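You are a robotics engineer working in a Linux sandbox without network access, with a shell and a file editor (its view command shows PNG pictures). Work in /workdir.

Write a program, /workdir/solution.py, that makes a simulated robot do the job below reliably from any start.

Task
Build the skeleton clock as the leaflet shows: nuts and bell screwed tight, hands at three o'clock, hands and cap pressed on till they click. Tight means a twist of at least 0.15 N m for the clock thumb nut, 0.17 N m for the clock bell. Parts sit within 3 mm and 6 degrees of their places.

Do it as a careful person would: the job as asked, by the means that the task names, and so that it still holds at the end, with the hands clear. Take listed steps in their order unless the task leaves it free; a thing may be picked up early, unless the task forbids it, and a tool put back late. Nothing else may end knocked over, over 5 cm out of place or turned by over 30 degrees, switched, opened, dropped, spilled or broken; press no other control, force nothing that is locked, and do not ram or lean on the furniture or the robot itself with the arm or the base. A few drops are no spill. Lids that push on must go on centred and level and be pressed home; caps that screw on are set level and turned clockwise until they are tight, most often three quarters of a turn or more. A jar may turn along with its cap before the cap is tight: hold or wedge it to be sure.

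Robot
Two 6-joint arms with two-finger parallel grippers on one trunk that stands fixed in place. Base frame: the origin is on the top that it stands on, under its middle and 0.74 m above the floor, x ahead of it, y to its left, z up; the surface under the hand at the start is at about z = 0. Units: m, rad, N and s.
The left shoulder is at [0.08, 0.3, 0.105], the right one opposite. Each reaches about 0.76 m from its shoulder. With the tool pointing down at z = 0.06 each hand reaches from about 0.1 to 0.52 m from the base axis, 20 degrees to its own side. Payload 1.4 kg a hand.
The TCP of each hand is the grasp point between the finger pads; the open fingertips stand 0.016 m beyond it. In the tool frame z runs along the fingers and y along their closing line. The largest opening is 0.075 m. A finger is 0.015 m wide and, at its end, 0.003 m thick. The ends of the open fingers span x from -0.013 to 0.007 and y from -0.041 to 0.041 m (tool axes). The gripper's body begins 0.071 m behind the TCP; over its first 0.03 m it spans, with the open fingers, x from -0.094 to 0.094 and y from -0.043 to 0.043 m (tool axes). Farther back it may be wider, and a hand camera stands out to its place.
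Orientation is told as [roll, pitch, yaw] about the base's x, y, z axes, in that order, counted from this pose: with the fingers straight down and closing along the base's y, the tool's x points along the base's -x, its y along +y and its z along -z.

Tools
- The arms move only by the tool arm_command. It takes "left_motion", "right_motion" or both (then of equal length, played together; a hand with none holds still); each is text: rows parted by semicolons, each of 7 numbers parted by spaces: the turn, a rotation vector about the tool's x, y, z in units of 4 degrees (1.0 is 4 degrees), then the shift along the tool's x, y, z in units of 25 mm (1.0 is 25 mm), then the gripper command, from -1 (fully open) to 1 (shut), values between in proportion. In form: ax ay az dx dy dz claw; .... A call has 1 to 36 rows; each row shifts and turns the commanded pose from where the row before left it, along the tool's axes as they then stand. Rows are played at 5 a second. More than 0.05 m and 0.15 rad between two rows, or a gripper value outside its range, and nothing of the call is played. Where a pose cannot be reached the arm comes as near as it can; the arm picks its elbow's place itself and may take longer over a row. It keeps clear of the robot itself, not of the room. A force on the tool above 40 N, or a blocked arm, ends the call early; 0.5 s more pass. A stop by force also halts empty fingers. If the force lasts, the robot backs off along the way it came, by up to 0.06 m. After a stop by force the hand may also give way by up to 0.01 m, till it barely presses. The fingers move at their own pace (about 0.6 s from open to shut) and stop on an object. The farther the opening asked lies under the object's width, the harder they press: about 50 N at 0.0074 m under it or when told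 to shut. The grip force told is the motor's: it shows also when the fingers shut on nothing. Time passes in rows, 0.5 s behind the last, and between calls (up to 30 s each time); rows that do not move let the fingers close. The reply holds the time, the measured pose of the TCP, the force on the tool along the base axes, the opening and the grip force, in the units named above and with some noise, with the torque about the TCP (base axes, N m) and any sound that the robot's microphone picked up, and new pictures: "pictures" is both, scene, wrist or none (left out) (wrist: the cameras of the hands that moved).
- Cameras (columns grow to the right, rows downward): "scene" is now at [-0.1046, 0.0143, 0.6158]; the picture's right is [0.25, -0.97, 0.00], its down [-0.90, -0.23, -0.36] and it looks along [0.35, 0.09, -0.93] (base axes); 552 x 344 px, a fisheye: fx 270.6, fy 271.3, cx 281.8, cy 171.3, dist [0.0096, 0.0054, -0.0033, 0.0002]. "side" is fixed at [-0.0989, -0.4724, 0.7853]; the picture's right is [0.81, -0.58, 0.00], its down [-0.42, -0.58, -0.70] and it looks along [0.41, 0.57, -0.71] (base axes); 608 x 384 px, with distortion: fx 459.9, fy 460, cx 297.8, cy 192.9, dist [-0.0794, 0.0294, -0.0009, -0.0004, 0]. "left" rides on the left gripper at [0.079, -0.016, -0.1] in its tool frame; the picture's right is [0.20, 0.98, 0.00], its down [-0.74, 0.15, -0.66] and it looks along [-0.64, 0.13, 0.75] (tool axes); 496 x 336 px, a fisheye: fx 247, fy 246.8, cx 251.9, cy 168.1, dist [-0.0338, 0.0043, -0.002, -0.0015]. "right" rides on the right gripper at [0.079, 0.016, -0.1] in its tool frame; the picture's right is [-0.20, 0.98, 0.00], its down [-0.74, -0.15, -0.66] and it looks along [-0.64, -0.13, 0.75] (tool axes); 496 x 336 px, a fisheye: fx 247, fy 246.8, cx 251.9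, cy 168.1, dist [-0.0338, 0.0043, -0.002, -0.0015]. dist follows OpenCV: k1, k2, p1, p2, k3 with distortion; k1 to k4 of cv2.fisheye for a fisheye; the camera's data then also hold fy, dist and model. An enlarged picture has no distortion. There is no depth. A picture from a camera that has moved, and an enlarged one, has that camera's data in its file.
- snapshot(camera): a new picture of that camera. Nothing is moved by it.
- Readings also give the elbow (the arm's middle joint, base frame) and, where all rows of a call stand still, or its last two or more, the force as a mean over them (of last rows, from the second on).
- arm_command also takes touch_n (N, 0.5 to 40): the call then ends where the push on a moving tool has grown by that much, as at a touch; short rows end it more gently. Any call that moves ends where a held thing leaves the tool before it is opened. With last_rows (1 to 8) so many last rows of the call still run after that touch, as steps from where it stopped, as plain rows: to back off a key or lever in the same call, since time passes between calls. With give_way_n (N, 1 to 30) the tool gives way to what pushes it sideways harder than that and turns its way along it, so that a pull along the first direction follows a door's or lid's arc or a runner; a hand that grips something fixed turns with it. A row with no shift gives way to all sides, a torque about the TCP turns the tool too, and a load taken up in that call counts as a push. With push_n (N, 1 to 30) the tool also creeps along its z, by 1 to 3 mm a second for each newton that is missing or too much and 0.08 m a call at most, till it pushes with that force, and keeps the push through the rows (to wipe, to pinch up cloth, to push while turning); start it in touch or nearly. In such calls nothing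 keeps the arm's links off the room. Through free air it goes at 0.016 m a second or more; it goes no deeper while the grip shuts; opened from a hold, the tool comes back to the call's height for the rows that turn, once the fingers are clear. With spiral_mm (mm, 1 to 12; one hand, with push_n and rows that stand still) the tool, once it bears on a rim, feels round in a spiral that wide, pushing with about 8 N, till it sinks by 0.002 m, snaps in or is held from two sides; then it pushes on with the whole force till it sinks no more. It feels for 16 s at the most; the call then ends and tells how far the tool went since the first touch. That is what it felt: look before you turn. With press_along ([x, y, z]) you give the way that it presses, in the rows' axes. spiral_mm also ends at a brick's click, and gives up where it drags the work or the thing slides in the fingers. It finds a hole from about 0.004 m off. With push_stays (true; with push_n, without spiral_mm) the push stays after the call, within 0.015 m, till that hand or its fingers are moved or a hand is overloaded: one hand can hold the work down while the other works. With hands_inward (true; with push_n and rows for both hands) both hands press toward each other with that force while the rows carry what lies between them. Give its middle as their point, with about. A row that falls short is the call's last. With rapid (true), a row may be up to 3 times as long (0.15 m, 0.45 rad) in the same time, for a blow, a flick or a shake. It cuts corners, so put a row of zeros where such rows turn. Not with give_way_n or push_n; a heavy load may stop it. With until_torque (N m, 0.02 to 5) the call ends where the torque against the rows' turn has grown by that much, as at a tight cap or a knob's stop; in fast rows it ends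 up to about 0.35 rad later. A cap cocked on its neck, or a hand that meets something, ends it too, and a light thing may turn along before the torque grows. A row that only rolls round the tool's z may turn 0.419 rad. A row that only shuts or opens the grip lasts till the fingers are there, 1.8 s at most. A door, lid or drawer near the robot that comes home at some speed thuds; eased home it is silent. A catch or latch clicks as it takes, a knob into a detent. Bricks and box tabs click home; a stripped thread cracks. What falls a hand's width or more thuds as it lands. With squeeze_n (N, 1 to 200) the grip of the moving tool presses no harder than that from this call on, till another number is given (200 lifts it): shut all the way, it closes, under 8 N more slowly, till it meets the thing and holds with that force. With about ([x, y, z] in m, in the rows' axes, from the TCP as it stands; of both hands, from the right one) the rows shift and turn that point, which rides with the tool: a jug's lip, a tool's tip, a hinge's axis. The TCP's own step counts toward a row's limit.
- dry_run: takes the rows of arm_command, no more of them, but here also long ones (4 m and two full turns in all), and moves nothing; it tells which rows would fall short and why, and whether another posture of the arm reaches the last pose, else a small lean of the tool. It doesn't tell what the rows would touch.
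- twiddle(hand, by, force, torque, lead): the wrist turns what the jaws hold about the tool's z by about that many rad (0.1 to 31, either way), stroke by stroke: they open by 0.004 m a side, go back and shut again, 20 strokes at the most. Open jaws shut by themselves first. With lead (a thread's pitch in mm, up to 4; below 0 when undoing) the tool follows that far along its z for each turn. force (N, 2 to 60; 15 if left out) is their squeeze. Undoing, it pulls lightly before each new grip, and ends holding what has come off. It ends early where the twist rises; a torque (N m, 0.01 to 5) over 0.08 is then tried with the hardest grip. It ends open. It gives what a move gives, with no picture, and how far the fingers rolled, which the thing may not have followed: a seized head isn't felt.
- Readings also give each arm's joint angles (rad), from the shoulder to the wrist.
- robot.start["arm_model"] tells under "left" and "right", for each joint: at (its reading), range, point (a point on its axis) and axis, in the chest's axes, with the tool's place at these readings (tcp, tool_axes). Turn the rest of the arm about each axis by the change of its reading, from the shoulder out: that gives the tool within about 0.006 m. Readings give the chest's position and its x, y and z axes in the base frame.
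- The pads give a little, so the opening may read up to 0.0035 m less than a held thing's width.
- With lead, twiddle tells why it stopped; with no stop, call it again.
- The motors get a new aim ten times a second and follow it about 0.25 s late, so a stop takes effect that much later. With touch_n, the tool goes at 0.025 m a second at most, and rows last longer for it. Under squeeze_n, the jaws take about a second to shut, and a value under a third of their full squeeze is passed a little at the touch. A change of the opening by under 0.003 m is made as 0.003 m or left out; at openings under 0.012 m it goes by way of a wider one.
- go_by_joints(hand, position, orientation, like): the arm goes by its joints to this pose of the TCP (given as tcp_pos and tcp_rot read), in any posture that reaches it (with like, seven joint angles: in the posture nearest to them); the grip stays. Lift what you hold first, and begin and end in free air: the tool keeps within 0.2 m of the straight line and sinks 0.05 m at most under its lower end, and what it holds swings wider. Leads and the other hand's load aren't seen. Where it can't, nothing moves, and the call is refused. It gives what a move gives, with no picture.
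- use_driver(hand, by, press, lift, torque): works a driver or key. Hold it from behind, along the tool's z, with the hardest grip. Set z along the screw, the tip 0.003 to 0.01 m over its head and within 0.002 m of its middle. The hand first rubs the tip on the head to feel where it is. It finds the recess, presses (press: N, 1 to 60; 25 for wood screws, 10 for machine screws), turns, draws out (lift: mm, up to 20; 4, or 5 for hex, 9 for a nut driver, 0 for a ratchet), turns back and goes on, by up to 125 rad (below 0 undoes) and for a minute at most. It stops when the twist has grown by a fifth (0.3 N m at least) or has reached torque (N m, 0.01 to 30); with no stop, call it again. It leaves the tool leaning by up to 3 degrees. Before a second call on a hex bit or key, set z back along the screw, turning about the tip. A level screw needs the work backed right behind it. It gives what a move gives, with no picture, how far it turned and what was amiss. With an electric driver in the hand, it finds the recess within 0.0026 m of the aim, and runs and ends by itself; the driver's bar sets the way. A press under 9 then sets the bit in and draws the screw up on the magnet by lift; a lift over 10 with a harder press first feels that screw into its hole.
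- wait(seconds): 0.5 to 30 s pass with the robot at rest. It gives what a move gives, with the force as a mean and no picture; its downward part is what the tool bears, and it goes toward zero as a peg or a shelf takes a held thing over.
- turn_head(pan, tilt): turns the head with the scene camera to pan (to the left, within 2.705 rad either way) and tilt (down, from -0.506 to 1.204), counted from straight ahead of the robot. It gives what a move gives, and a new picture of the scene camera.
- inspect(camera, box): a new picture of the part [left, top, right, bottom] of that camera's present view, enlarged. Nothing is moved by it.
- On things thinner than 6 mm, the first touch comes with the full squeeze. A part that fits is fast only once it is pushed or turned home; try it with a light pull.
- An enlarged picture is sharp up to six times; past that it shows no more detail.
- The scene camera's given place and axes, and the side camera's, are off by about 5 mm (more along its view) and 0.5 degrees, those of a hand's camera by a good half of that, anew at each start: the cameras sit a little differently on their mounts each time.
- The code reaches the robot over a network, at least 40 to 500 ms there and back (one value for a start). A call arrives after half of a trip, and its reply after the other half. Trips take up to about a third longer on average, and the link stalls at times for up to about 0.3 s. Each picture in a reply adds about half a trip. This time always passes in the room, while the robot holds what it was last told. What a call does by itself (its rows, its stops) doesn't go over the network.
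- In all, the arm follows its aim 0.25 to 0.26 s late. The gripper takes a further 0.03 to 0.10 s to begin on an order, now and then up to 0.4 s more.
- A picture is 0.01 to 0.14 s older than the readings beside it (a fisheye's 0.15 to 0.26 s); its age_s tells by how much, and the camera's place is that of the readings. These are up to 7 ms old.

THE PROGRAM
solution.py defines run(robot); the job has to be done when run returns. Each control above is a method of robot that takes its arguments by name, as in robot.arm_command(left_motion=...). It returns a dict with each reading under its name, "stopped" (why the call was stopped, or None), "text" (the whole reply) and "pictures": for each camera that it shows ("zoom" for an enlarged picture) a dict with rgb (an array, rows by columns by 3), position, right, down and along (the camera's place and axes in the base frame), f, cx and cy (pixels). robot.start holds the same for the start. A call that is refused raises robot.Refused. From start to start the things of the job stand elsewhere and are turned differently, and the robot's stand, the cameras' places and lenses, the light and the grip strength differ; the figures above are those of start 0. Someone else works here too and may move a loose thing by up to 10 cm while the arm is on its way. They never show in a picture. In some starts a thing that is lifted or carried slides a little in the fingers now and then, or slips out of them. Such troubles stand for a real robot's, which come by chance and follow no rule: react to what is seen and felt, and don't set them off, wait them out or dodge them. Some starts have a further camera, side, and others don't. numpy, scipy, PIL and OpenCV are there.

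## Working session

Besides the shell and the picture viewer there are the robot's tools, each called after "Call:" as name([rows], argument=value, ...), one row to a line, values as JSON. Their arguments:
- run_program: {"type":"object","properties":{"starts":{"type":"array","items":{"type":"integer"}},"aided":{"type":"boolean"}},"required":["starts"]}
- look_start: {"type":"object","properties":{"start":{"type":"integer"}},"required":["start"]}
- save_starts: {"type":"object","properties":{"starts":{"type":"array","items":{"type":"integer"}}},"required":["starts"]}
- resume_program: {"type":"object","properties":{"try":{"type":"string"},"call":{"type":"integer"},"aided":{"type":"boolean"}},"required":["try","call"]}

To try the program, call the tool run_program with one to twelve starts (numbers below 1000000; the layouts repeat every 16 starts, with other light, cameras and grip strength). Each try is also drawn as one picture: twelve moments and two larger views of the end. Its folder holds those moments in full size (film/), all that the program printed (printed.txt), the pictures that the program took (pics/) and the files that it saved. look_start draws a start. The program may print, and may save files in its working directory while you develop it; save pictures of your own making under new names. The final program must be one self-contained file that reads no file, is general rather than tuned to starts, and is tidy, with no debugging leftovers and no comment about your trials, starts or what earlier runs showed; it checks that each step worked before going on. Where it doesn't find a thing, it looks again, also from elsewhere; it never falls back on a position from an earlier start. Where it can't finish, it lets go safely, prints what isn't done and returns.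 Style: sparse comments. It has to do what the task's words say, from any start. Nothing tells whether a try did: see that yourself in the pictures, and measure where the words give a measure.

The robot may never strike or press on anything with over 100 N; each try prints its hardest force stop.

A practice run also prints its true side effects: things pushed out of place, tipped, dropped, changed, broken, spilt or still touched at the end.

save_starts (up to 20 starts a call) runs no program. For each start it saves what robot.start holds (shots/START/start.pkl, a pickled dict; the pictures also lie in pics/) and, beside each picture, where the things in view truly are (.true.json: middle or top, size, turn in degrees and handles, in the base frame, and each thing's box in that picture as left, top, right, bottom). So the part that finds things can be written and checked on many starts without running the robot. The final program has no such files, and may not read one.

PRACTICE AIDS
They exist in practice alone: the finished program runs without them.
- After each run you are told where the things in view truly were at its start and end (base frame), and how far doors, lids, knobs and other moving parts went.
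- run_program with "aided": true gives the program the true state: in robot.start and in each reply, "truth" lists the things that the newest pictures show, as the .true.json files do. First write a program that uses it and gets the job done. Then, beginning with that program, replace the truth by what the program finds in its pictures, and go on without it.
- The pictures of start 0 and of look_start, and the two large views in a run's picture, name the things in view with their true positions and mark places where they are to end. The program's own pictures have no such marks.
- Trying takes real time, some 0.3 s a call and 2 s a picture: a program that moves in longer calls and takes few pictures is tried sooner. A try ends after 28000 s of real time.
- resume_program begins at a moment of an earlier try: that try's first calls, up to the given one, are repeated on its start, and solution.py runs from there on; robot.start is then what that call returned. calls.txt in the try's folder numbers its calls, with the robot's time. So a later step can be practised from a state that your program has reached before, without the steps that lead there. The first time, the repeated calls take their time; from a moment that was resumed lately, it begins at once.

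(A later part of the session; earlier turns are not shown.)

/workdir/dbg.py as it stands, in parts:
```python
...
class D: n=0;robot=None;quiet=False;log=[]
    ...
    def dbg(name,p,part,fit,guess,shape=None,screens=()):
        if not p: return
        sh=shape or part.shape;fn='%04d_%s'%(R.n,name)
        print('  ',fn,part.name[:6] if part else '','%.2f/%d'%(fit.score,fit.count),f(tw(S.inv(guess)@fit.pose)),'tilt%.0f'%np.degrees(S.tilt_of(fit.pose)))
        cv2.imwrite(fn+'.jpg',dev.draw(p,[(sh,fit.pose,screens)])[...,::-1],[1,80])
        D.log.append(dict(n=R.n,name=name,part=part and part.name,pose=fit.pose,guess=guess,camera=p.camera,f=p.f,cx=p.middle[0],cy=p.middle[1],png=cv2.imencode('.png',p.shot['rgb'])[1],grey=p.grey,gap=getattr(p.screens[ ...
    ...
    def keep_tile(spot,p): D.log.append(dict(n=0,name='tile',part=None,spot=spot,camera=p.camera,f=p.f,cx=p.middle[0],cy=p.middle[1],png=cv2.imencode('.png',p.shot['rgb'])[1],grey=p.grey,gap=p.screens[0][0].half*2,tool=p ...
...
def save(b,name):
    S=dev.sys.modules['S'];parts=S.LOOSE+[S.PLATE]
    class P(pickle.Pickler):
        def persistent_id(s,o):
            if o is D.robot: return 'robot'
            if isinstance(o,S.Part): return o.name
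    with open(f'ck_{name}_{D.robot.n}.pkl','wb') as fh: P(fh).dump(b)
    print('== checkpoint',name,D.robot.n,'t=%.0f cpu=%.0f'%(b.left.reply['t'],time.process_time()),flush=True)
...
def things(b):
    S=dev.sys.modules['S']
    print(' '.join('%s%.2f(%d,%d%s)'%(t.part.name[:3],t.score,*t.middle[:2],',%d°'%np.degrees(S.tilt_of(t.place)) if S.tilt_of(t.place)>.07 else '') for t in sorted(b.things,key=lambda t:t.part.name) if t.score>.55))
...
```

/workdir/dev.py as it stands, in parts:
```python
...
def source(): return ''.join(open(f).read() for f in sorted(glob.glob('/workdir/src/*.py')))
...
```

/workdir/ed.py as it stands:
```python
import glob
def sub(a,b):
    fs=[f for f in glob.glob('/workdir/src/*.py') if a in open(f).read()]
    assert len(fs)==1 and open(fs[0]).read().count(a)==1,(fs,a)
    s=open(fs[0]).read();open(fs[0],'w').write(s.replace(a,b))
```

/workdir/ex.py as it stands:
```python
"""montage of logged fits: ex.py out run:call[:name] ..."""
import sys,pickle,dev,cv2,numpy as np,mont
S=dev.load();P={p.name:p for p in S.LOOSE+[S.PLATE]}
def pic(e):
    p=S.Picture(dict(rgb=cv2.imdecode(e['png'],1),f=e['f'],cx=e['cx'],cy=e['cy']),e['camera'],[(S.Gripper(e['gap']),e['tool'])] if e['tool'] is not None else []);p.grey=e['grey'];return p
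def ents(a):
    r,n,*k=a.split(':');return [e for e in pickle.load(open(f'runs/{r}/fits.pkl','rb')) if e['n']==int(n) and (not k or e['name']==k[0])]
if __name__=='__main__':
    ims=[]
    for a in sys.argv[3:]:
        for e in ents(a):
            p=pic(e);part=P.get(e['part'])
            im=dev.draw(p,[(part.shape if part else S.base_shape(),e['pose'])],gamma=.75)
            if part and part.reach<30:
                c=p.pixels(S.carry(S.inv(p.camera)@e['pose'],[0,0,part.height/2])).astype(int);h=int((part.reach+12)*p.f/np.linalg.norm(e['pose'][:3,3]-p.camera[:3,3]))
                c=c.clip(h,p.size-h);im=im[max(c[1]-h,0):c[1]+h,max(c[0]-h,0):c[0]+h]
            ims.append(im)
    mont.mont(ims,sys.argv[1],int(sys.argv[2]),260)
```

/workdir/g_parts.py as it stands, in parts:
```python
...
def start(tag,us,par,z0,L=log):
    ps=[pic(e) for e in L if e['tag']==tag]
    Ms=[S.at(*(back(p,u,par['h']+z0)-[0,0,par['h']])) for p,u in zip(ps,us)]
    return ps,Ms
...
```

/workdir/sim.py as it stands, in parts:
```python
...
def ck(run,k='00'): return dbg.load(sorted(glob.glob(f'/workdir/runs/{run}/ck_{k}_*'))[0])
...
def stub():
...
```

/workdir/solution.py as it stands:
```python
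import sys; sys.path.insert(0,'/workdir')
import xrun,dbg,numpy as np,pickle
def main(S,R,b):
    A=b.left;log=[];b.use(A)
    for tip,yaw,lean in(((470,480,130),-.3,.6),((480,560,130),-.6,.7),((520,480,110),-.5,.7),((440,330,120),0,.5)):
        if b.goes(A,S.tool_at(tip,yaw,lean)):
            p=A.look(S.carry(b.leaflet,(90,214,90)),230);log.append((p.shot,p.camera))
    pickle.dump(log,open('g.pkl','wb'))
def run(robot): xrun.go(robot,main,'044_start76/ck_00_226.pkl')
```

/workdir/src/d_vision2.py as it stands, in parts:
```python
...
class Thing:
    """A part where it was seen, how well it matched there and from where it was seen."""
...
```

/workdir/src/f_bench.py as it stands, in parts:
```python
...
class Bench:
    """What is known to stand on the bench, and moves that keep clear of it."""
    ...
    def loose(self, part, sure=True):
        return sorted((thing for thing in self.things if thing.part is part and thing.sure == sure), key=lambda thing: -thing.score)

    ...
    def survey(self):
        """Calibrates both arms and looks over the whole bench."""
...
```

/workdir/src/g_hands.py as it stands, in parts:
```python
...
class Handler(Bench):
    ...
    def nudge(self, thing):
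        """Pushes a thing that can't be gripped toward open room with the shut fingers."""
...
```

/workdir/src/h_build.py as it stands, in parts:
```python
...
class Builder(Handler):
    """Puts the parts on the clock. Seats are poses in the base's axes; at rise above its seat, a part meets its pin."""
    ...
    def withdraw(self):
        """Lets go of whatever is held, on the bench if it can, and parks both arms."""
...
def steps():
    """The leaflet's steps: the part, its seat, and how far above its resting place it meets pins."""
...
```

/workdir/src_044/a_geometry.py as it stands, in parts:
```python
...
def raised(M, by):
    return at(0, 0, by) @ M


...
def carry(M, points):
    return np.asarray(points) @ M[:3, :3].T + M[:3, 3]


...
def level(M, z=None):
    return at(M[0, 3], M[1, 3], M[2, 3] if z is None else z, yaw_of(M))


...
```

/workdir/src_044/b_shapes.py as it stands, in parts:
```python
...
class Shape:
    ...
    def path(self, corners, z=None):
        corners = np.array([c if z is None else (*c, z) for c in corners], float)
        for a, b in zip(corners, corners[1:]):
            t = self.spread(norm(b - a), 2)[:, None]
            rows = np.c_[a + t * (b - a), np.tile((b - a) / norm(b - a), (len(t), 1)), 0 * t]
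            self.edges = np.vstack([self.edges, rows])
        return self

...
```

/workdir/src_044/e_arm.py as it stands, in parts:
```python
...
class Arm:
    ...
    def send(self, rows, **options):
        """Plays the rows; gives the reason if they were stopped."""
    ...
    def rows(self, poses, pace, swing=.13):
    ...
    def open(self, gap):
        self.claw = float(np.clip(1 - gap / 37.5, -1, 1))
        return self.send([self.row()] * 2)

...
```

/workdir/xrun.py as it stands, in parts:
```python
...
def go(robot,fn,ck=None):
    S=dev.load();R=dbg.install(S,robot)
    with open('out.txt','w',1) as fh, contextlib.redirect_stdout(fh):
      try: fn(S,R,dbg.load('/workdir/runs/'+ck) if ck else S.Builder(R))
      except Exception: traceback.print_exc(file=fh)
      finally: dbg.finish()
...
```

```bash
cd /workdir && cat src/h_build.py; cat dbg.py xrun.py sol_main.py harness.py
```

```text
# ---------------------------------------------------------------- building

TIGHT = {NUT: .15, BELL: .17}
TRAVEL = {NUT: 6, BELL: 3, HOUR: 1, MINUTE: 1, CAP: 1}


class Builder(Handler):
    """Puts the parts on the clock. Seats are poses in the base's axes; at rise above its seat, a part meets its pin."""
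    drift, drags = np.eye(4), ()

    def rebase(self, place):
        before, self.base, self.drift = self.base, level(place, DECK), np.eye(4)
        for thing in self.fixed:
            thing.place = self.base @ inv(before) @ thing.place

    def sight(self, arm, point, part, place):
        """A picture of the clock round a point on it, and the base's pose as it shows behind the part."""
        screens, doubt = [(part.shape, place)], (3, 3, 3, .015, .015, .02)
        picture = arm.look(carry(self.base, point), 90)
        fit = Fit(self.clock, self.base @ self.drift, [picture], doubt, 2, screens)
        if fit.score < .62:
            stances = [at(0, 0, self.base[2, 3] + up, yaw_of(self.base) + turn)
                       for up, turn in product(range(-6, 7, 3), (-.09, -.045, 0, .045, .09))]
            starts = [M for _, M in best_places(picture, self.clock, stances, grid(self.base[:2, 3], 24, 2), 2, 4, 4)]
            fit = best_of([fit] + [Fit(self.clock, M, [picture], doubt, 2, screens) for M in [self.base] + starts])
        fit = Fit(self.clock, fit.pose, [picture], (1, 1, 1, .006, .006, .006), .7, screens)
        dbg('base', picture, None, fit, self.base, self.clock, screens)  #DBG
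        if fit.score < .45:
            fit = fit_widely(arm.look(carry(self.base, (10, 0, 0)), 230, screens), self.clock, self.base, 110, .54)
            if fit.score > .6:
                self.rebase(fit.pose)
            raise Trouble('the clock does not show where it was')
        if apart(fit.pose, self.base) > 4:
            self.rebase(fit.pose)
        self.drift = inv(self.base) @ fit.pose
        return picture, fit.pose

    def gauge(self, arm, part, seat, rise):
        """The seat's pose as seen, and the held part's pose in the seat's axes."""
        picture, base = self.sight(arm, carry(seat, UP * rise * .6), part, arm.tool @ self.hold)
        self.check_hold(arm, part, picture)
        off = inv(base @ seat) @ arm.tool @ self.hold
        print('   miss', off[:3, 3].round(2), np.degrees(turn_of(off)).round(2))  #DBG
        return base @ seat, off

    def line_up(self, arm, part, seat, rise, free):
        """Brings the held part to just over its pins, by sight; if not free, it is on one of them already."""
        for count in range(10):
            goal, off = self.gauge(arm, part, seat, rise)
            aside, turn = off[:2, 3], abs(yaw_of(off)) * part.radius * part.keyed
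            steady = norm(aside) < .5 + .04 * count and (count or not free)
            if count == 9 or steady and off[2, 3] < rise + 4.5 and tilt_of(off) < .012 + .002 * count and turn < 1:
                return goal
            over = goal @ at(*aside * (.35 if count > 1 else 0), rise + (2 if count else 3)) @ inv(self.hold)
            askew = norm(turn_of(inv(arm.tool) @ over)) > .12
            if askew and self.merit(arm, goal @ inv(self.hold), over, self.width, self.cloud(arm)) <= 0:
                raise Trouble(f'the {part.name} has turned in the fingers')
            arm.approach(over) if free else arm.move(over, pace=5)

    def enter(self, arm, part, seat, rise, end, free):
        """Gets the held part over the tip of its pin and down to end. After a miss it tries a little nearer or farther;
        a part that is on one pin and has caught on another is rubbed across the middle."""
        for shift in 0, 0, .9, -.9, 1.6, -1.6:
            sightline = turned_like(np.eye(4), inv(self.base) @ arm.tool @ DOWN)[:3, 0]
            goal = self.line_up(arm, part, at(*shift * free * sightline) @ seat, rise, free)
            arm.feel(raised(goal, max(rise - 8, -1.5)) @ inv(self.hold), 6, 2)
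            goal, off = self.gauge(arm, part, seat, rise)
            for _ in range(0 if free else 4):
                if part.highest(off) < max(rise - 3.5, 1.8):
                    break
                st(arm, f'caught {part.highest(off):.1f}')  #DBG
                arm.relax()
                mirrored = at(*-1.5 * off[:2, 3], max(part.highest(off) - 5, -1.5), -yaw_of(off))
                arm.move(goal @ mirrored @ inv(self.hold), pace=1)
                goal, off = self.gauge(arm, part, seat, rise)
            st(arm, f'entered {rise - part.highest(off):.1f}')  #DBG
            if part.highest(off) < max(rise - 3.5, 1.8) and norm(off[:2, 3]) < 2:
                if rise - end < 12 or arm.feel(raised(goal, end) @ inv(self.hold), 8, 2) < 3:
                    return
                goal, off = self.gauge(arm, part, seat, rise)
                st(arm, f'stuck {part.highest(off):.1f}')  #DBG
                if part.highest(off) < end + 3.5:
                    return
            arm.move(raised(arm.tool, rise + 5 - off[2, 3]), pace=8)
        raise Trouble(f'the {part.name} does not go onto its pin')

    def thread(self, arm, part, seat, rises):
        """Lowers the held part down its pins till it rests."""
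        for rise, onward in zip(rises, (*rises[1:], -8)):
            self.enter(arm, part, seat, rise, onward + 7, rise == rises[0])

    def seated(self, arm, part, seat, rise):
        """The part and its pose in the base's axes, if from some side it shows on its pin."""
        middle = UP * part.height / 2
        near = apart(arm.tool, self.base @ seat) < 25 and arm.tool[2, 2] < -.9
        goals, best = list(islice(self.viewpoints(arm, carry(self.base @ seat, middle)), 3)), (.5, None, None)
        for goal in [None] * int(near) + goals:
            if goal is not None and not self.goes(arm, goal):
                continue
            _, base = self.sight(arm, seat[:3, 3], part, self.base @ seat)
            picture = arm.look(carry(base @ seat, middle), part.reach + 15, [(self.clock, base)])
            fit = Fit(part.shape, base @ seat, [picture], part.doubt(1, 2, .02), 1.5)
            if fit.score < .65:
                stances = [at(0, 0, up, turn) for up, turn in product(np.arange(0, rise, 2.5), circle(2 * part.turns if part.keyed else 1))]
                scores = [picture.scan(part.rough, base @ seat @ stance, np.zeros((1, 3)), 2)[0] for stance in stances]
                others = [Fit(part.shape, base @ seat @ stances[i], [picture], part.doubt(1, 2, .04), 1.5) for i in np.argsort(scores)[-5:]]
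                fit = max([fit] + others, key=lambda other: (other.score + .04 * (other is fit)) * min(other.count / (fit.count + 1), 1))
            dbg('seated', picture, part, fit, base @ seat)  #DBG
            place = twelve_ahead(picture, fit.pose) if part is DIAL else fit.pose
            ray, off = place[:3, 3] - picture.camera[:3, 3], (base @ seat - place)[:2, 3]
            place = at(*ray * np.clip(ray[:2] @ off / (ray[:2] @ ray[:2] + .06 * ray @ ray), -.025, .025)) @ place
            if fit.score > best[0] and fit.count > 50 and apart(place, base @ seat) < 5:
                best = fit.score, Thing(part, place, eye=picture.camera[:3, 3]), inv(base) @ place
            if best[0] > .65:
                break
        return best[1:]

    def sweep(self, arm, waist, axis):
        """The widest range of headings, clockwise, through which the hand can turn a waist on this upright axis."""
        cloud, best, run = self.cloud(arm), [], []
        for heading in arm.bearing(axis) + np.arange(1.8, -1.65, -.1):
            tool = at(*axis) @ waist.grasp(heading, .1)
            free = arm.ease(cloud, tool, raised(tool, 5)) > 0 and self.room(raised(tool, 2), waist.width + 13, cloud) > 0
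            run = run + [heading] if free else []
            best = max(best, run, key=len)
        if len(best) < 4:
            raise Trouble('there is no room to turn the hand')
        return best

    def take_hold(self, arm, thing, waist, heading, squeeze):
        """Shuts the fingers, which are over it, round a part on its thread."""
        if not self.locate(arm, thing, 3):
            raise Trouble(f'the {thing.part.name} does not show on its thread')
        goal = at(*thing.place[:3, 3] + UP) @ waist.grasp(heading, .1)
        height = arm.tool[2, 3] - goal[2, 3]
        if height > 8:
            arm.settle(raised(goal, height), 1., 2)
            if arm.feel(goal) > 2.5:
                self.release(arm, waist.width + 13, height)
                raise Trouble(f'something is in the way by the {thing.part.name}')
        arm.settle(goal, 1., 2)
        arm.shut(squeeze)
        if abs(arm.gap + 1 - waist.width) > 3:
            self.release(arm, waist.width + 13, 40)
            raise Trouble(f'the fingers missed the {thing.part.name}')

    def run_down(self, arm, thing):
        """Turns a part down its thread, stroke by stroke, till it resists; gives the wrist's torque in free strokes."""
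        part, waist, drags = thing.part, thing.part.waist, []
        headings = self.sweep(arm, waist, thing.place[:3, 3])

        def grasp(heading, up):
            return at(*thing.place[:3, 3] + up * UP) @ waist.grasp(heading, .1)

        arm.open(waist.width + 13)
        self.go(arm, grasp(headings[0], part.height - waist.floor + 8))
        for _ in range(80 * TRAVEL[part] // len(headings) + 2):
            self.take_hold(arm, thing, waist, headings[0], 30 if part is NUT else 200)
            axis, start = thing.place[:3, 3], arm.tool
            stopped = arm.move(*(spun(start, axis, heading - headings[0]) for heading in headings[1:]), until_torque=.2)
            st(arm, f'turned z {thing.place[2, 3]:.1f}')  #DBG
            if stopped and arm.gap > waist.width - 4:
                break
            drags.append(arm.torque[2])
            arm.open(waist.width + 13)
            now = int(np.argmin(abs(wrap(headings - heading_of(arm.tool)))))
            arm.move(*(grasp(heading, 3) for heading in headings[now::-1]), fine=False)
        else:
            self.take_hold(arm, thing, waist, headings[0], 200)
        self.drags += tuple(drags[:-1])
        return min(np.median(self.drags or [.15]), .15)

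    def screw(self, arm, thing):
        """Screws a part home, at last by its widest waist and in small steps; tells whether it got tight."""
        part, waist = thing.part, thing.part.waists[-1]
        drag, torques = self.run_down(arm, thing), []
        if waist is not part.waist:
            heading = np.median(self.sweep(arm, waist, thing.place[:3, 3])) + .1
            self.release(arm, waist.width + 13, 15)
            self.go(arm, at(*thing.place[:3, 3] + 36 * UP) @ waist.grasp(heading, .1))
            self.take_hold(arm, thing, waist, heading, 200)
        arm.shut()
        while len(torques) < 18 and not (len(torques) > 1 and min(torques[-2:]) > TIGHT[part] + .06):
            arm.move(spun(arm.tool, thing.place[:3, 3], -.03), pace=10)
            torques.append(arm.torque[2] - drag)
            st(arm, f'tighten {drag:.2f}')  #DBG
        self.release(arm, waist.width + 13, part.height - waist.height + 39)
        return min(torques[-2:]) > TIGHT[part] + .06 or np.median(torques[-8:]) > TIGHT[part] + .03

    def press(self, arm, thing):
        """Pushes on the part's top with the fingertips, either side of the arbor; tells whether it clicked."""
        part, cloud = thing.part, self.cloud(arm)

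        def over(up, turn, lean):
            top = carry(thing.place, UP * part.height)
            return tool_at(top + up * UP, arm.bearing(top) + turn, lean) @ at(-3, 0)

        way = max(product((0, .6, -.6), (.1, .25)), key=lambda way: arm.ease(cloud, over(0, *way), over(15, *way)) - way[1])
        arm.open(20)
        self.go(arm, over(14, *way))
        for up in 6, 3:
            if not self.locate(arm, thing, 3):
                raise Trouble(f'the {part.name} does not show on the arbor')
            arm.approach(over(up, *way))
        arm.open(3 if part is CAP else 7)
        arm.feel(over(-2, *way), 5)
        for force in 10, 15, 20, 25, 30, None:
            if arm.clicked:
                break
            if force:
                arm.send([arm.row()] * 10, push_n=force, press_along=[float(k) for k in -arm.tool[2, :3]])
            else:
                arm.move(raised(arm.tool, -4), pace=1)
            st(arm, f'pressed {force} {arm.reply.get("heard")}')  #DBG
        arm.move(over(5, *way), pace=3, fine=False)
        self.release(arm, 24, 40)
        return arm.clicked

    def fetch(self, part, seat, rise, thing=None):
        """Gets such a part into the left hand, held so that it can go to the seat; gives the seat as it will be turned."""
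        arm, seat = self.left, self.base @ seat
        for _ in range(5):
            things = [thing] if thing else self.find(part)
            for thing in things:
                options = [option for grip in grips(thing, [part.waist]) for option in grip.seatings(seat, arm.eye[:3, 3])]
                merit, grip, goal = self.plan(arm, thing, options, rise + 12)
                print('plan', part.name, thing.middle.round(), round(thing.score, 2), 'tilt %.0f' % np.degrees(tilt_of(thing.place)), 'merit', round(merit, 2))  #DBG
                if merit > .2 / (1 + 3 * self.cramped):
                    self.pick(arm, thing, grip)
                    return inv(self.base) @ goal
            self.stage(things[self.cramped % len(things)], seat)
            thing = None
        raise Trouble(f'the {part.name} does not come within reach')

    def fit(self, part, seat, *rises):
        """Puts such a part on its seat and makes it fast; tells whether it was felt or heard to be fast."""
        arm, travel = self.left, TRAVEL.get(part, 0)
        rest, placed, fast, tries = raised(seat, travel), False, not travel, 0
        for _ in range(20):
            try:
                placed &= self.holder is None or self.slipped
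                self.recover(not placed)
                thing, place = self.seated(arm, part, seat if fast else rest, rises[0]) if placed else (None, None)
                up = part.highest(inv(seat) @ place) if thing else np.inf
                askew = abs(yaw_of(inv(seat) @ place)) * part.keyed if thing else 0
                if up < travel + 2 and tilt_of(place) < .07 and askew < (.09 if tries or not travel else .05):
                    if (fast or arm.clicked and part not in TIGHT) and up < 2 or tries > 2:
                        self.clock.add(part.shape, seat, edges=True)
                        self.fixed.append(Thing(part, self.base @ seat))
                        return tries < 3 or fast and up < 2
                    tries += 1
                    fast = self.screw(arm, thing) if part in TIGHT else self.press(arm, thing)
                    continue
                if placed and not thing and self.seek(part, carry(self.base, seat[:3, 3])):
                    placed = any(apart(other.place, self.base @ seat) < 4 for other in self.loose(part))
                    if placed:
                        self.things = [other for other in self.things if apart(other.place, self.base @ seat) > 4]
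                        continue
                turned = self.fetch(part, rest, rises[0], thing)
                placed, fast, tries, arm.clicked = False, not travel, 0, False
                self.bring(arm, part, self.base @ turned, rises[0] + 10)
                placed = True
                self.thread(arm, part, turned, rises)
                if part.keyed: self.gauge(arm, part, turned, 0)  #DBG
                self.let_go(arm, 35)
            except Trouble as trouble:
                print(f'Trying again: {trouble}.')
        raise Lost(f'the {part.name} does not get into its place')

    def withdraw(self):
        """Lets go of whatever is held, on the bench if it can, and parks both arms."""
        for step in self.recover, lambda: self.use(self.right), lambda: self.use(self.left):
            try:
                step()
            except (Trouble, Lost) as trouble:
                print(f'While withdrawing: {trouble}.')


def steps():
    """The leaflet's steps: the part, its seat, and how far above its resting place it meets pins."""
    train = [(part, at(x, y), top) for part, (x, y, top) in zip((BARREL, BRASS, COPPER, ESCAPE, ANCHOR), PINS.values())]
    frame = [(PILLAR, at(x, y), 57) for x, y in STUDS] + [(PLATE, at(0, 0, 44), 44, 13, 3)]
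    fixings = [(NUT, at(x, y, 47), 4) for x, y in STUDS] + [(BELL, at(130, 0, 19), 22)]
    face = [(DIAL, at(0, 0, 41), 41, 6), (HOUR, at(0, 0, 58, -np.pi / 2), 29), (MINUTE, at(0, 0, 68), 19), (CAP, at(0, 0, 78), 9)]
    return train + frame + fixings + face


def run(robot):
    builder, todo = Builder(robot), steps()
    try:
        builder.survey()
        while todo:
            if not builder.fit(*todo[0]):
                print(f'Not sure: the {todo[0][0].name} is in its place, but was not felt or heard to be fast.')
            del todo[0]
    except (Trouble, Lost) as trouble:
        print(f'Stopped: {trouble}. Not done: {", ".join(step[0].name for step in todo)}.')
    else:
        print('The clock is built.')
    builder.withdraw()
"""dev-only helpers that the #DBG lines call"""
import dev,pickle,numpy as np,cv2,time,os,harness as H,traceback
class D: n=0;robot=None;quiet=False;log=[]
def install(S,robot):
    D.robot=R=H.Rec(robot,False);H.patch(S)
    def tw(M): return S.twist(M)*[1,1,1,57.3,57.3,57.3]
    def f(v,k=1): return '['+' '.join('%.*f'%(k,x) for x in v)+']'
    def dbg(name,p,part,fit,guess,shape=None,screens=()):
        if not p: return
        sh=shape or part.shape;fn='%04d_%s'%(R.n,name)
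        print('  ',fn,part.name[:6] if part else '','%.2f/%d'%(fit.score,fit.count),f(tw(S.inv(guess)@fit.pose)),'tilt%.0f'%np.degrees(S.tilt_of(fit.pose)))
        cv2.imwrite(fn+'.jpg',dev.draw(p,[(sh,fit.pose,screens)])[...,::-1],[1,80])
        D.log.append(dict(n=R.n,name=name,part=part and part.name,pose=fit.pose,guess=guess,camera=p.camera,f=p.f,cx=p.middle[0],cy=p.middle[1],png=cv2.imencode('.png',p.shot['rgb'])[1],grey=p.grey,gap=getattr(p.screens[0][0],'half',0)*2 if p.screens else 0,tool=p.screens[0][1] if p.screens else None,score=fit.score))
    def st(A,tag=''): print('  ',R.n,tag,'tip',f(S.carry(A.tool,(0,0,16))),'lag',f(tw(S.inv(A.reading)@A.aim)[:3]),'F',f(A.force),'M',f(A.torque,2),'gap %.1f'%A.gap,(A.reply['stopped'] or '')[:40])
    def keep_tile(spot,p): D.log.append(dict(n=0,name='tile',part=None,spot=spot,camera=p.camera,f=p.f,cx=p.middle[0],cy=p.middle[1],png=cv2.imencode('.png',p.shot['rgb'])[1],grey=p.grey,gap=p.screens[0][0].half*2,tool=p.screens[0][1]))
    S.dbg,S.st,S.tw,S.ff,S.keep_tile=dbg,st,tw,f,keep_tile
    return R
def save(b,name):
    S=dev.sys.modules['S'];parts=S.LOOSE+[S.PLATE]
    class P(pickle.Pickler):
        def persistent_id(s,o):
            if o is D.robot: return 'robot'
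            if isinstance(o,S.Part): return o.name
    with open(f'ck_{name}_{D.robot.n}.pkl','wb') as fh: P(fh).dump(b)
    print('== checkpoint',name,D.robot.n,'t=%.0f cpu=%.0f'%(b.left.reply['t'],time.process_time()),flush=True)
def load(path,robot=None):
    dev.sys.modules['S'].Finisher=dev.sys.modules['S'].Builder
    S=dev.sys.modules['S'];parts={p.name:p for p in S.LOOSE+[S.PLATE]}
    class U(pickle.Unpickler):
        def persistent_load(s,k): return D.robot if k=='robot' else parts[k]
    b=U(open(path,'rb')).load()
    for a in b.left,b.right:
        a.errors=np.r_[a.errors,0,0,0][:19];a.limits[2,0]=S.STRETCHED
    if getattr(b,"site",None) is None: b.site=b.base
    if not hasattr(b,"rails"): b.rails=S.level(b.loose(S.PLATE)[0].place,12) if b.loose(S.PLATE) else None
    if D.robot is not None: D.robot.n=int(path.split('_')[-1][:-4])
    return b
def things(b):
    S=dev.sys.modules['S']
    print(' '.join('%s%.2f(%d,%d%s)'%(t.part.name[:3],t.score,*t.middle[:2],',%d°'%np.degrees(S.tilt_of(t.place)) if S.tilt_of(t.place)>.07 else '') for t in sorted(b.things,key=lambda t:t.part.name) if t.score>.55))
def finish(): pickle.dump(D.log,open('fits.pkl','wb'))
"""dev-only: run an experiment function with output to out.txt"""
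import dev,dbg,traceback,contextlib,numpy as np
def go(robot,fn,ck=None):
    S=dev.load();R=dbg.install(S,robot)
    with open('out.txt','w',1) as fh, contextlib.redirect_stdout(fh):
      try: fn(S,R,dbg.load('/workdir/runs/'+ck) if ck else S.Builder(R))
      except Exception: traceback.print_exc(file=fh)
      finally: dbg.finish()
def truth(R,name,near=None,cam='left'):
    r=R.snapshot(camera=cam);ts=[t for t in r.get('truth',[]) if name in str(t.get('name'))]
    if near is not None: ts=sorted(ts,key=lambda t:np.linalg.norm(1000*np.array(t['centre'][:2])-near[:2]))[:1]
    return [{k:v for k,v in t.items() if k not in('box','name','size','boxes')} for t in ts] or str(r.get('truth'))[:300]
import sys; sys.path.insert(0,'/workdir')
import xrun,dbg,numpy as np
CK={};STEPS=range(19)
def main(S,R,b):
    try:
        if b.base is None: b.survey();dbg.things(b);dbg.save(b,'00')
        for i in STEPS:
            if i<len(b.fixed) and len(STEPS)==19: continue
            if not b.fit(*S.steps()[i]): print('NOT FAST')
            dbg.save(b,'%02d'%(i+1))
        print('BUILT')
    finally:
        if len(STEPS): b.withdraw()
def run(robot): xrun.go(robot,main,CK or None)
import dev,pickle,numpy as np,cv2,time,os
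class Rec:
    """wraps the robot: counts calls, prints sounds, stops and (aided) true changes"""
    def __init__(s,robot,verbose=True): s._r=robot;s.start=robot.start;s.Refused=robot.Refused;s.n=0;s.verbose=verbose;s.T=[];s.track(robot.start)
    def track(s,r):
        hands=[1000*np.array(r[k+'_tcp_pos']) for k in('left','right') if r.get(k+'_grasp_force',0)>5] if 'left_tcp_pos' in r else getattr(s,'hands',[])
        s.hands=hands;now=[t for t in r.get('truth') or [] if 'centre' in t]
        for t in now: t['c']=1000*np.array(t['centre'])
        fresh=[]
        for t in now:
            o=[o for o in s.T if o['name']==t['name'] and np.linalg.norm(o['c']-t['c'])<3.5 and abs(o.get('tilt',0)-t.get('tilt',0))<6]
            if not o: fresh.append(t)
        for t in fresh:
            if any(np.linalg.norm(h-t['c'])<55 for h in hands): continue
            same=[o for o in s.T if o['name']==t['name']]
            if len(same)>=(4 if 'pillar' in t['name'] or 'nut' in t['name'] else 1): print('   TRUE',s.n,t['name'][-12:],t['c'].round().astype(int),'tilt',t.get('tilt'),'yaw',t.get('yaw'))
            s.T.append(t)
    def __getattr__(s,k):
        if k.startswith('_'): raise AttributeError(k)
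        f=getattr(s._r,k)
        def g(**a):
            r=f(**a);s.n+=1
            if k!='dry_run': s.track(r)
            st=r.get('stopped') or ''
            if r.get('heard') or 'left the tool' in st or 'passed its limit' in st or 'blocked' in st:
                h='left' if 'left_motion' in a else 'right'
                print('   EVENT',s.n,r.get('heard'),st[:80],(1000*np.array(r.get(h+'_tcp_pos',[0]))).round())
            return r
        return g
LOG=[]
def keep(tag,pic,**k):
    LOG.append(dict(tag=tag,shot=pic.shot,camera=pic.camera,**k))
def patch(S):
    o=S.Picture.__init__
    def init(s,shot,*a,**k): o(s,shot,*a,**k);s.shot=shot
    S.Picture.__init__=init
def save(): pickle.dump(LOG,open('log.pkl','wb'))
```

```bash
cd /workdir && export OMP_NUM_THREADS=1 OPENBLAS_NUM_THREADS=1 && cat dev.py | head -60; cat a4.py; cat sim.py; cat rep.py; grep checkpoint runs/044_start79/out.txt | awk '{printf "%s:%s:%s:%s ", $3,$4,$5,$6}'; python -c "import pyflakes" 
```

```text
import sys,glob,pickle,types,numpy as np,cv2
np.set_printoptions(precision=2,suppress=True,linewidth=200)
def source(): return ''.join(open(f).read() for f in sorted(glob.glob('/workdir/src/*.py')))
def load(text=None):
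    if text is None and 'S' in sys.modules: return sys.modules['S']
    m=types.ModuleType('S');sys.modules['S']=m;exec(compile(text or source(),'S','exec'),m.__dict__);return m
def shotpose(S,p): return S.axes_pose(np.array(p['position'])*1000,p['right'],p['down'],p['along'])
def draw(pic,items,k=1,gamma=1):
    im=(255*(np.clip(pic.image,0,255)/255)**gamma).astype(np.uint8)
    if k!=1: im=cv2.resize(im,None,fx=k,fy=k,interpolation=cv2.INTER_CUBIC)
    for it in items:
        sh,M=it[:2];u=(pic.edges_of(sh,M,*it[2:3])[1]+.5)*k-.5
        for q in u: cv2.circle(im,(int(q[0]*16),int(q[1]*16)),12,(0,255,0),-1,cv2.LINE_AA,4)
    return im
def bundle(S,make,par,free,pics,Ms,doubt,reaches=(1,.6,.3,.1,0),guesses=None):
    """refine shape parameters (numeric derivative through nearest model points)"""
    par=dict(par);Ms=list(Ms);G=list(guesses or Ms)
    for reach in reaches:
      for rep in range(2):
        sh=make(par);n=len(free);N=n+6*len(pics);H=np.eye(N)*1e-2;g=np.zeros(N);sc=[]
        shs=[make({**par,k:par[k]+1e-4}) for k in free]
        for i,(p,M) in enumerate(zip(pics,Ms)):
            p=p[0] if isinstance(p,list) else p
            f=S.Fit.match(p,sh,M,reach,())
            if not f: continue
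            sl,mi,cl,sk=S.Fit.misses(M,*f);w=cl/(1+(mi/sk)**2)**2/sk**2;sc.append(np.mean(cl*np.exp(-(mi/sk)**2)))
            Jm=np.zeros((len(mi),N));Jm[:,n+6*i:n+6*i+6]=sl
            from scipy.spatial import cKDTree
            for j,s2 in enumerate(shs):
                P2=s2.outline(S.carry(S.inv(M),p.camera[:3,3]))[:,:3];d,ix=cKDTree(P2).query(f[1])
                Jm[:,j]=np.where(d<.01,((P2[ix]-f[1])*sl[:,:3]).sum(1)/1e-4,0)
            H+=Jm.T*w@Jm;g+=Jm.T@(w*mi);pr=np.array(doubt,float)**-2;s=slice(n+6*i,n+6*i+6)
            H[s,s]+=np.diag(pr);g[s]-=pr*S.twist(S.inv(G[i])@M)
        x=np.linalg.solve(H,g)
        for j,k in enumerate(free): par[k]+=x[j]
        Ms=[M@S.pose(x[n+6*i:][:3],x[n+6*i+3:][:3]) for i,M in enumerate(Ms)]
    sd=np.sqrt(np.diag(np.linalg.inv(H)))
    print({k:(round(float(par[k]),2),round(float(sd[j]),2)) for j,k in enumerate(free)},np.array(sc))
    return par,Ms
import sim,numpy as np,time,sys
S=sim.S;sim.stub();S.Builder.search=lambda *a:False
def fix76(b): b.things.append(S.Thing(S.PILLAR,S.at(645,368,0)))
import ex
def fix78(b):
    b.things=[t for t in b.things if t.part is not S.BELL]+[S.Thing(S.BELL,ex.ents('044_start78:1316')[0]['pose'])]
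def one(a):
    t=time.time();return sim.play(*a)+' %.0fs'%(time.time()-t)
from multiprocessing import Pool
for l in Pool(2).map(one,[('044_start76',fix76,'08'),('044_start77',None),('044_start78',fix78,'14')],1): print(l)
"""offline planning with a stub robot"""
import dev,dbg,glob,numpy as np,time
S=dev.load();S.st=S.dbg=lambda *a,**k:None
def follow(self,*legs,**k):
    path=[q for leg in legs for q in leg]
    if path: self.q=path[-1];self.reading=self.aim=self.chain(self.q)[0]
S.Arm.follow=follow;S.Arm.allows=lambda self,path:min(map(self.elbow_room,path))>0;S.Arm.look=lambda self,*a:self.tool@self.eye
def ck(run,k='00'): return dbg.load(sorted(glob.glob(f'/workdir/runs/{run}/ck_{k}_*'))[0])
import io,contextlib,sys
def stub():
    A,B=S.Arm,S.Builder
    A.send=lambda self,*a,**k:None
    def op(self,gap): self.gap=gap;self.claw=1-gap/37.5
    A.open=op
    def shut(self,*a): self.gap=self.want-1
    A.shut=shut
    pick=B.pick
    def pk(self,arm,thing,grip): arm.want=grip.waist.width;return pick(self,arm,thing,grip)
    B.pick=pk
    B.locate=lambda *a:True;B.check_hold=lambda *a:None;B.is_bare=lambda *a:True
    def examine(self,thing,arm=None):
        if thing in self.things and S.tilt_of(thing.place)<.5: thing.place=thing.part.standing(S.level(thing.place))
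        return thing
    B.examine=examine
    B.gauge=lambda self,arm,part,seat,rise:(self.base@seat,S.inv(self.base@seat)@arm.tool@self.hold)
    def seated(self,arm,part,seat,rise):
        n=len(list(self.viewpoints(arm,(self.base@seat)[:3,3])))
        if n<2: print('FEW VIEWS',n)
        return S.Thing(part,self.base@seat),seat
    B.seated=seated
    def screw(self,arm,thing):
        for w in thing.part.waists:
            h=self.sweep(arm,w,thing.place[:3,3]);print('sweep',len(h))
            arm.open(w.width+13);self.go(arm,S.at(*thing.place[:3,3]+36*S.UP)@w.grasp(np.median(h)+.1,.1))
        return True
    B.screw=screw
    press=B.press
    def pr(self,arm,thing): press(self,arm,thing);return True
    B.press=pr
def play(run,fix=None,k='00'):
    b=ck(run,k);line=[]
    if fix: fix(b)
    for i,step in enumerate(S.steps()):
        if i<len(b.fixed): continue
        out=io.StringIO();t=time.time()
        with contextlib.redirect_stdout(out):
            try: b.fit(*step)
            except Exception as e: print('FAIL',repr(e));b.clock.add(step[0].shape,step[1],edges=True);b.fixed.append(S.Thing(step[0],b.base@step[1]))
        w=[]
        for l in out.getvalue().split('\n'):
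            p=l.split()
            if l.startswith('pick'): w.append('%s%s/%s'%(p[1][0].upper(),p[p.index('lean')+1],p[-1]))
            elif l.startswith('put'): w.append('put'+('' if p[p.index('tilt')+1]=='0' else p[p.index('tilt')+1]))
            elif l.startswith('sweep'): w.append('sw'+p[1])
            elif l.startswith(('Trying','FAIL','FEW')) and l[:50] not in w: w.append(l[:50])
        line.append(step[0].name[:3]+':'+' '.join(w[:8]).replace('0.','.'))
    return run+' '+' | '.join(line)
if __name__=='__main__':
    stub();S.Builder.search=lambda *a:False
    from multiprocessing import Pool
    for l in Pool(2).map(play,sys.argv[1:]): print(l)
"""compact report of a run: python rep.py 038 [start]"""
import sys,glob,re
for d in sorted(glob.glob(f'/workdir/runs/{sys.argv[1]}_start{sys.argv[2] if len(sys.argv)>2 else "*"}')):
    try: L=open(d+'/out.txt').read().split('\n')
    except FileNotFoundError: continue
    print('#####',d.split('/')[-1],len(L),'lines');out=[];last='';ck=''
    for l in L:
        if l.startswith('== checkpoint'): ck=l.split()[2];last=l
        elif l.startswith(('Trying','Searching','NOT','BUILT','S.','While','Not','Stop','Trace','The ')) or 'Error' in l or 'EVENT' in l and ' snap ' not in l or 'STOP' in l:
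            out.append(f'{ck}: '+re.sub(' +',' ',l.replace('Trying again: ',''))[:110])
    n=int(sys.argv[3]) if len(sys.argv)>3 else 14
    print('\n'.join(out if len(out)<=n else out[:n-4]+['...%d more'%(len(out)-n)]+out[-4:]));print(last)
00:188:t=339:cpu=82 01:224:t=414:cpu=87 02:254:t=462:cpu=91 03:284:t=504:cpu=94 04:315:t=545:cpu=96 05:351:t=595:cpu=100 06:382:t=641:cpu=102 07:410:t=679:cpu=105 08:444:t=727:cpu=108 09:555:t=930:cpu=153 10:597:t=978:cpu=160 11:721:t=1264:cpu=165 12:854:t=1569:cpu=173 13:970:t=1848:cpu=179 14:1098:t=2141:cpu=186 15:1199:t=2336:cpu=194 16:1265:t=2438:cpu=207 17:1314:t=2507:cpu=213 18:1346:t=2549:cpu=219 19:1381:t=2601:cpu=227 Traceback (most recent call last):
  File "<string>", line 1, in <module>
    import pyflakes
ModuleNotFoundError: No module named 'pyflakes'
```

```bash
cd /workdir && export OMP_NUM_THREADS=1 OPENBLAS_NUM_THREADS=1 && python - <<'E'
from ed import sub
sub("""        except Trouble as trouble:
            print('   no go:', trouble)  #DBG
""","""        except Trouble:
            print('   no go:', __import__('sys').exc_info()[1])  #DBG
""")
sub("""        for spot, picture in tiles:
            picture.grey = arm.grey
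            keep_tile(spot, picture)  #DBG
""","""        for _, picture in tiles:
            picture.grey = arm.grey
            keep_tile(_, picture)  #DBG
""")
E
cat > build.py <<'E'
"""writes the tidy single file: python build.py [out]"""
import dev,sys,ast,builtins
text=''.join(l for l in dev.source().splitlines(True) if '#DBG' not in l).rstrip()+'\n'
out=sys.argv[1] if len(sys.argv)>1 else 'final.py'
tree=ast.parse(text);open(out,'w').write(text)
names={n.id for n in ast.walk(tree) if isinstance(n,ast.Name) and isinstance(n.ctx,ast.Load)}
attrs={n.attr for n in ast.walk(tree) if isinstance(n,ast.Attribute) and isinstance(n.ctx,ast.Load)}
stored={n.id for n in ast.walk(tree) if isinstance(n,ast.Name) and isinstance(n.ctx,ast.Store)}
defs={n.name for n in ast.walk(tree) if isinstance(n,(ast.FunctionDef,ast.ClassDef))}
args={n.arg for n in ast.walk(tree) if isinstance(n,ast.arg)}|{n.name for n in ast.walk(tree) if isinstance(n,ast.ExceptHandler)}
imps={(a.asname or a.name) for n in ast.walk(tree) if isinstance(n,(ast.Import,ast.ImportFrom)) for a in n.names}
print('undefined',names-stored-defs-args-imps-set(dir(builtins)))
print('unused',{k for k in (defs|stored|imps)-names-attrs if not k.startswith('_')})
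print('unused attrs',{n.attr for n in ast.walk(tree) if isinstance(n,ast.Attribute) and isinstance(n.ctx,ast.Store)}-attrs)
for f in ast.walk(tree):
    if isinstance(f,ast.FunctionDef):
        st={n.id for n in ast.walk(f) if isinstance(n,ast.Name) and isinstance(n.ctx,ast.Store)}|{a.arg for a in f.args.args}
        ld={n.id for n in ast.walk(f) if isinstance(n,ast.Name) and isinstance(n.ctx,ast.Load)}
        if st-ld-{'_','self'}: print('  ',f.name,st-ld-{'_','self'})
print(out,text.count('\n'),'lines; longest',max(map(len,text.split('\n'))))
E
python build.py; timeout 500 python a4.py
```

```text
undefined set()
unused set()
unused attrs {'force', 'reply'}
final.py 2053 lines; longest 149
044_start76 pil:L1.00/.46 put6 L.18/.86 | fro:L.25/.75 | thu:L.18/.94 sw35 | thu:L-.20/.84 sw35 | thu:L.10/.89 sw35 | thu:R-.35/.79 put L-.05/.88 sw35 | bel:L.25/.96 sw35 sw14 | dia:R.32/.96 Trying again: there is no clear way. R.32/.73 put11 L.10/.98 | hou:R.25/.92 put6 L.18/.75 | min:R.10/.97 put L.18/.87 | cap:R-.20/.97 put L-.20/.94 48s
044_start77 bar:Trying again: there is no way to take the barrel. L.60/.40 put L-.05/1.00 | bra:L.25/.98 | cop:L.10/.95 | esc:L-.20/.80 | anc:L-.05/.93 | pil:L.18/.96 | pil:L.18/.94 | pil:L.18/.97 | pil:L.40/.98 | fro:L.10/.96 | thu:L.10/.98 sw35 | thu:L.10/.93 sw35 | thu:L.10/.95 sw35 | thu:L-.05/.59 sw35 | bel:L.18/.85 sw35 sw14 | dia:R.25/.86 Trying again: there is no clear way. R.25/.94 put L.10/.97 | hou:L.10/.94 | min:L.32/.99 | cap:L-.48/.64 56s
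044_start78 bel:R-.05/.94 put129 R.68/.51 put56 R-.05/.74 put23 L.18/.96 sw35 | dia:R.40/.97 put6 L.10/.97 | hou:R.10/.97 put L.10/.64 | min:R.10/.93 put L.18/.54 | cap:FAIL Lost('the cap is not to be found') 43s
```

```bash
cd /workdir && cat >> dbg.py <<'E'
def inject(S,R,p,limit=3000):
    """practice only: lets go of a carried part now and then, to exercise the recovery"""
    rng=np.random.default_rng(int(abs(R.start['right_tcp_pos'][0])*1e5+abs(R.start['left_wrist_torque'][0])*1e3));go,send=S.Bench.go,S.Arm.send;D.drop=False
    def go2(self,arm,goal,load=None,**k):
        D.drop=load is not None and rng.random()<p
        try: return go(self,arm,goal,load,**k)
        finally: D.drop=False
    def send2(self,rows,**o):
        if R.n>limit: raise RuntimeError('call limit')
        if not D.drop or len(rows)<9: return send(self,rows,**o)
        D.drop=False;k=int(rng.integers(3,8) if rng.random()<.6 else rng.integers(3,len(rows)-3));c=max(1-(self.gap+5)/37.5,-1)
        r=send(self,rows[:k-2]+[' '.join(x.split()[:6])+' %.3f'%c for x in rows[k-2:k+1]],**o)
        print('   EVENT INJECTED drop at row',k,'of',len(rows),S.carry(self.tool,(0,0,16)).round(),r)
        self.claw=c;send(self,[self.row()]*3);self.claw=1.;send(self,[self.row()]*6);self.aim=self.reading
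        return 'injected drop'
    S.Bench.go,S.Arm.send=go2,send2
E
cat > sol_main.py <<'E'
import sys; sys.path.insert(0,'/workdir')
import xrun,dbg,numpy as np
CK={};STEPS=range(19);P=.15;SCREW=False;LIMIT=2000
def main(S,R,b):
    dbg.inject(S,R,P,LIMIT+R.n);steps=S.steps();lost=0
    if not SCREW: steps=[(s[0],S.raised(s[1],S.TRAVEL[s[0]]),*s[2:]) if s[0] in S.TIGHT else s for s in steps];S.TRAVEL.pop(S.NUT);S.TRAVEL.pop(S.BELL)
    try:
        if b.base is None: b.survey();dbg.things(b);dbg.save(b,'00')
        for i in STEPS:
            if i<len(b.fixed) and len(STEPS)==19: continue
            try:
                if not b.fit(*steps[i]): print('NOT FAST')
            except S.Lost as e:
                print('Stopped',e);lost+=1;b.fixed.append(S.Thing(steps[i][0],b.base@steps[i][1]));b.cramped=0
                if lost>1: return
            dbg.save(b,'%02d'%(i+1))
        print('BUILT' if not lost else 'NOT BUILT')
    finally:
        if len(STEPS): b.withdraw()
def run(robot): xrun.go(robot,main,CK or None)
E
cp sol_main.py solution.py
cat > a6.py <<'E'
import sim,numpy as np,time,sys
S=sim.S;sim.stub();S.Builder.search=lambda *a:False
for run,part,u,v in (('044_start77',S.BARREL,None,None),('044_start79',S.NUT,-20,-95),('044_start79',S.BRASS,198,0),('044_start79',S.HOUR,30,95),('044_start79',S.DIAL,-20,-135)):
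    b=sim.ck(run);th=b.loose(part)[0]
    if u is not None: th.place=S.level(b.base@S.at(u,v),0)
    t=time.time();b.cramped=3
    try: b.nudge(th)
    except S.Trouble as e: print(e)
    print('%.1fs'%(time.time()-t))
E
export OMP_NUM_THREADS=1 OPENBLAS_NUM_THREADS=1; timeout 500 python a6.py 2>&1 | tail -20
```

```text
nudge barrel [608. 500.   9.] merit 0.0 None
1.4s
nudge thumb nut [275. 138.   7.] merit 14.5 [-0.92 -0.38  0.  ]
2.3s
nudge brass wheel [492. 235.  17.] merit 2.4 [0. 1. 0.]
2.6s
nudge hour hand [323. 328.   5.] merit 14.8 [0.92 0.38 0.  ]
3.7s
nudge dial [275.  98.   8.] merit 6.2 [0. 1. 0.]
1.5s
```

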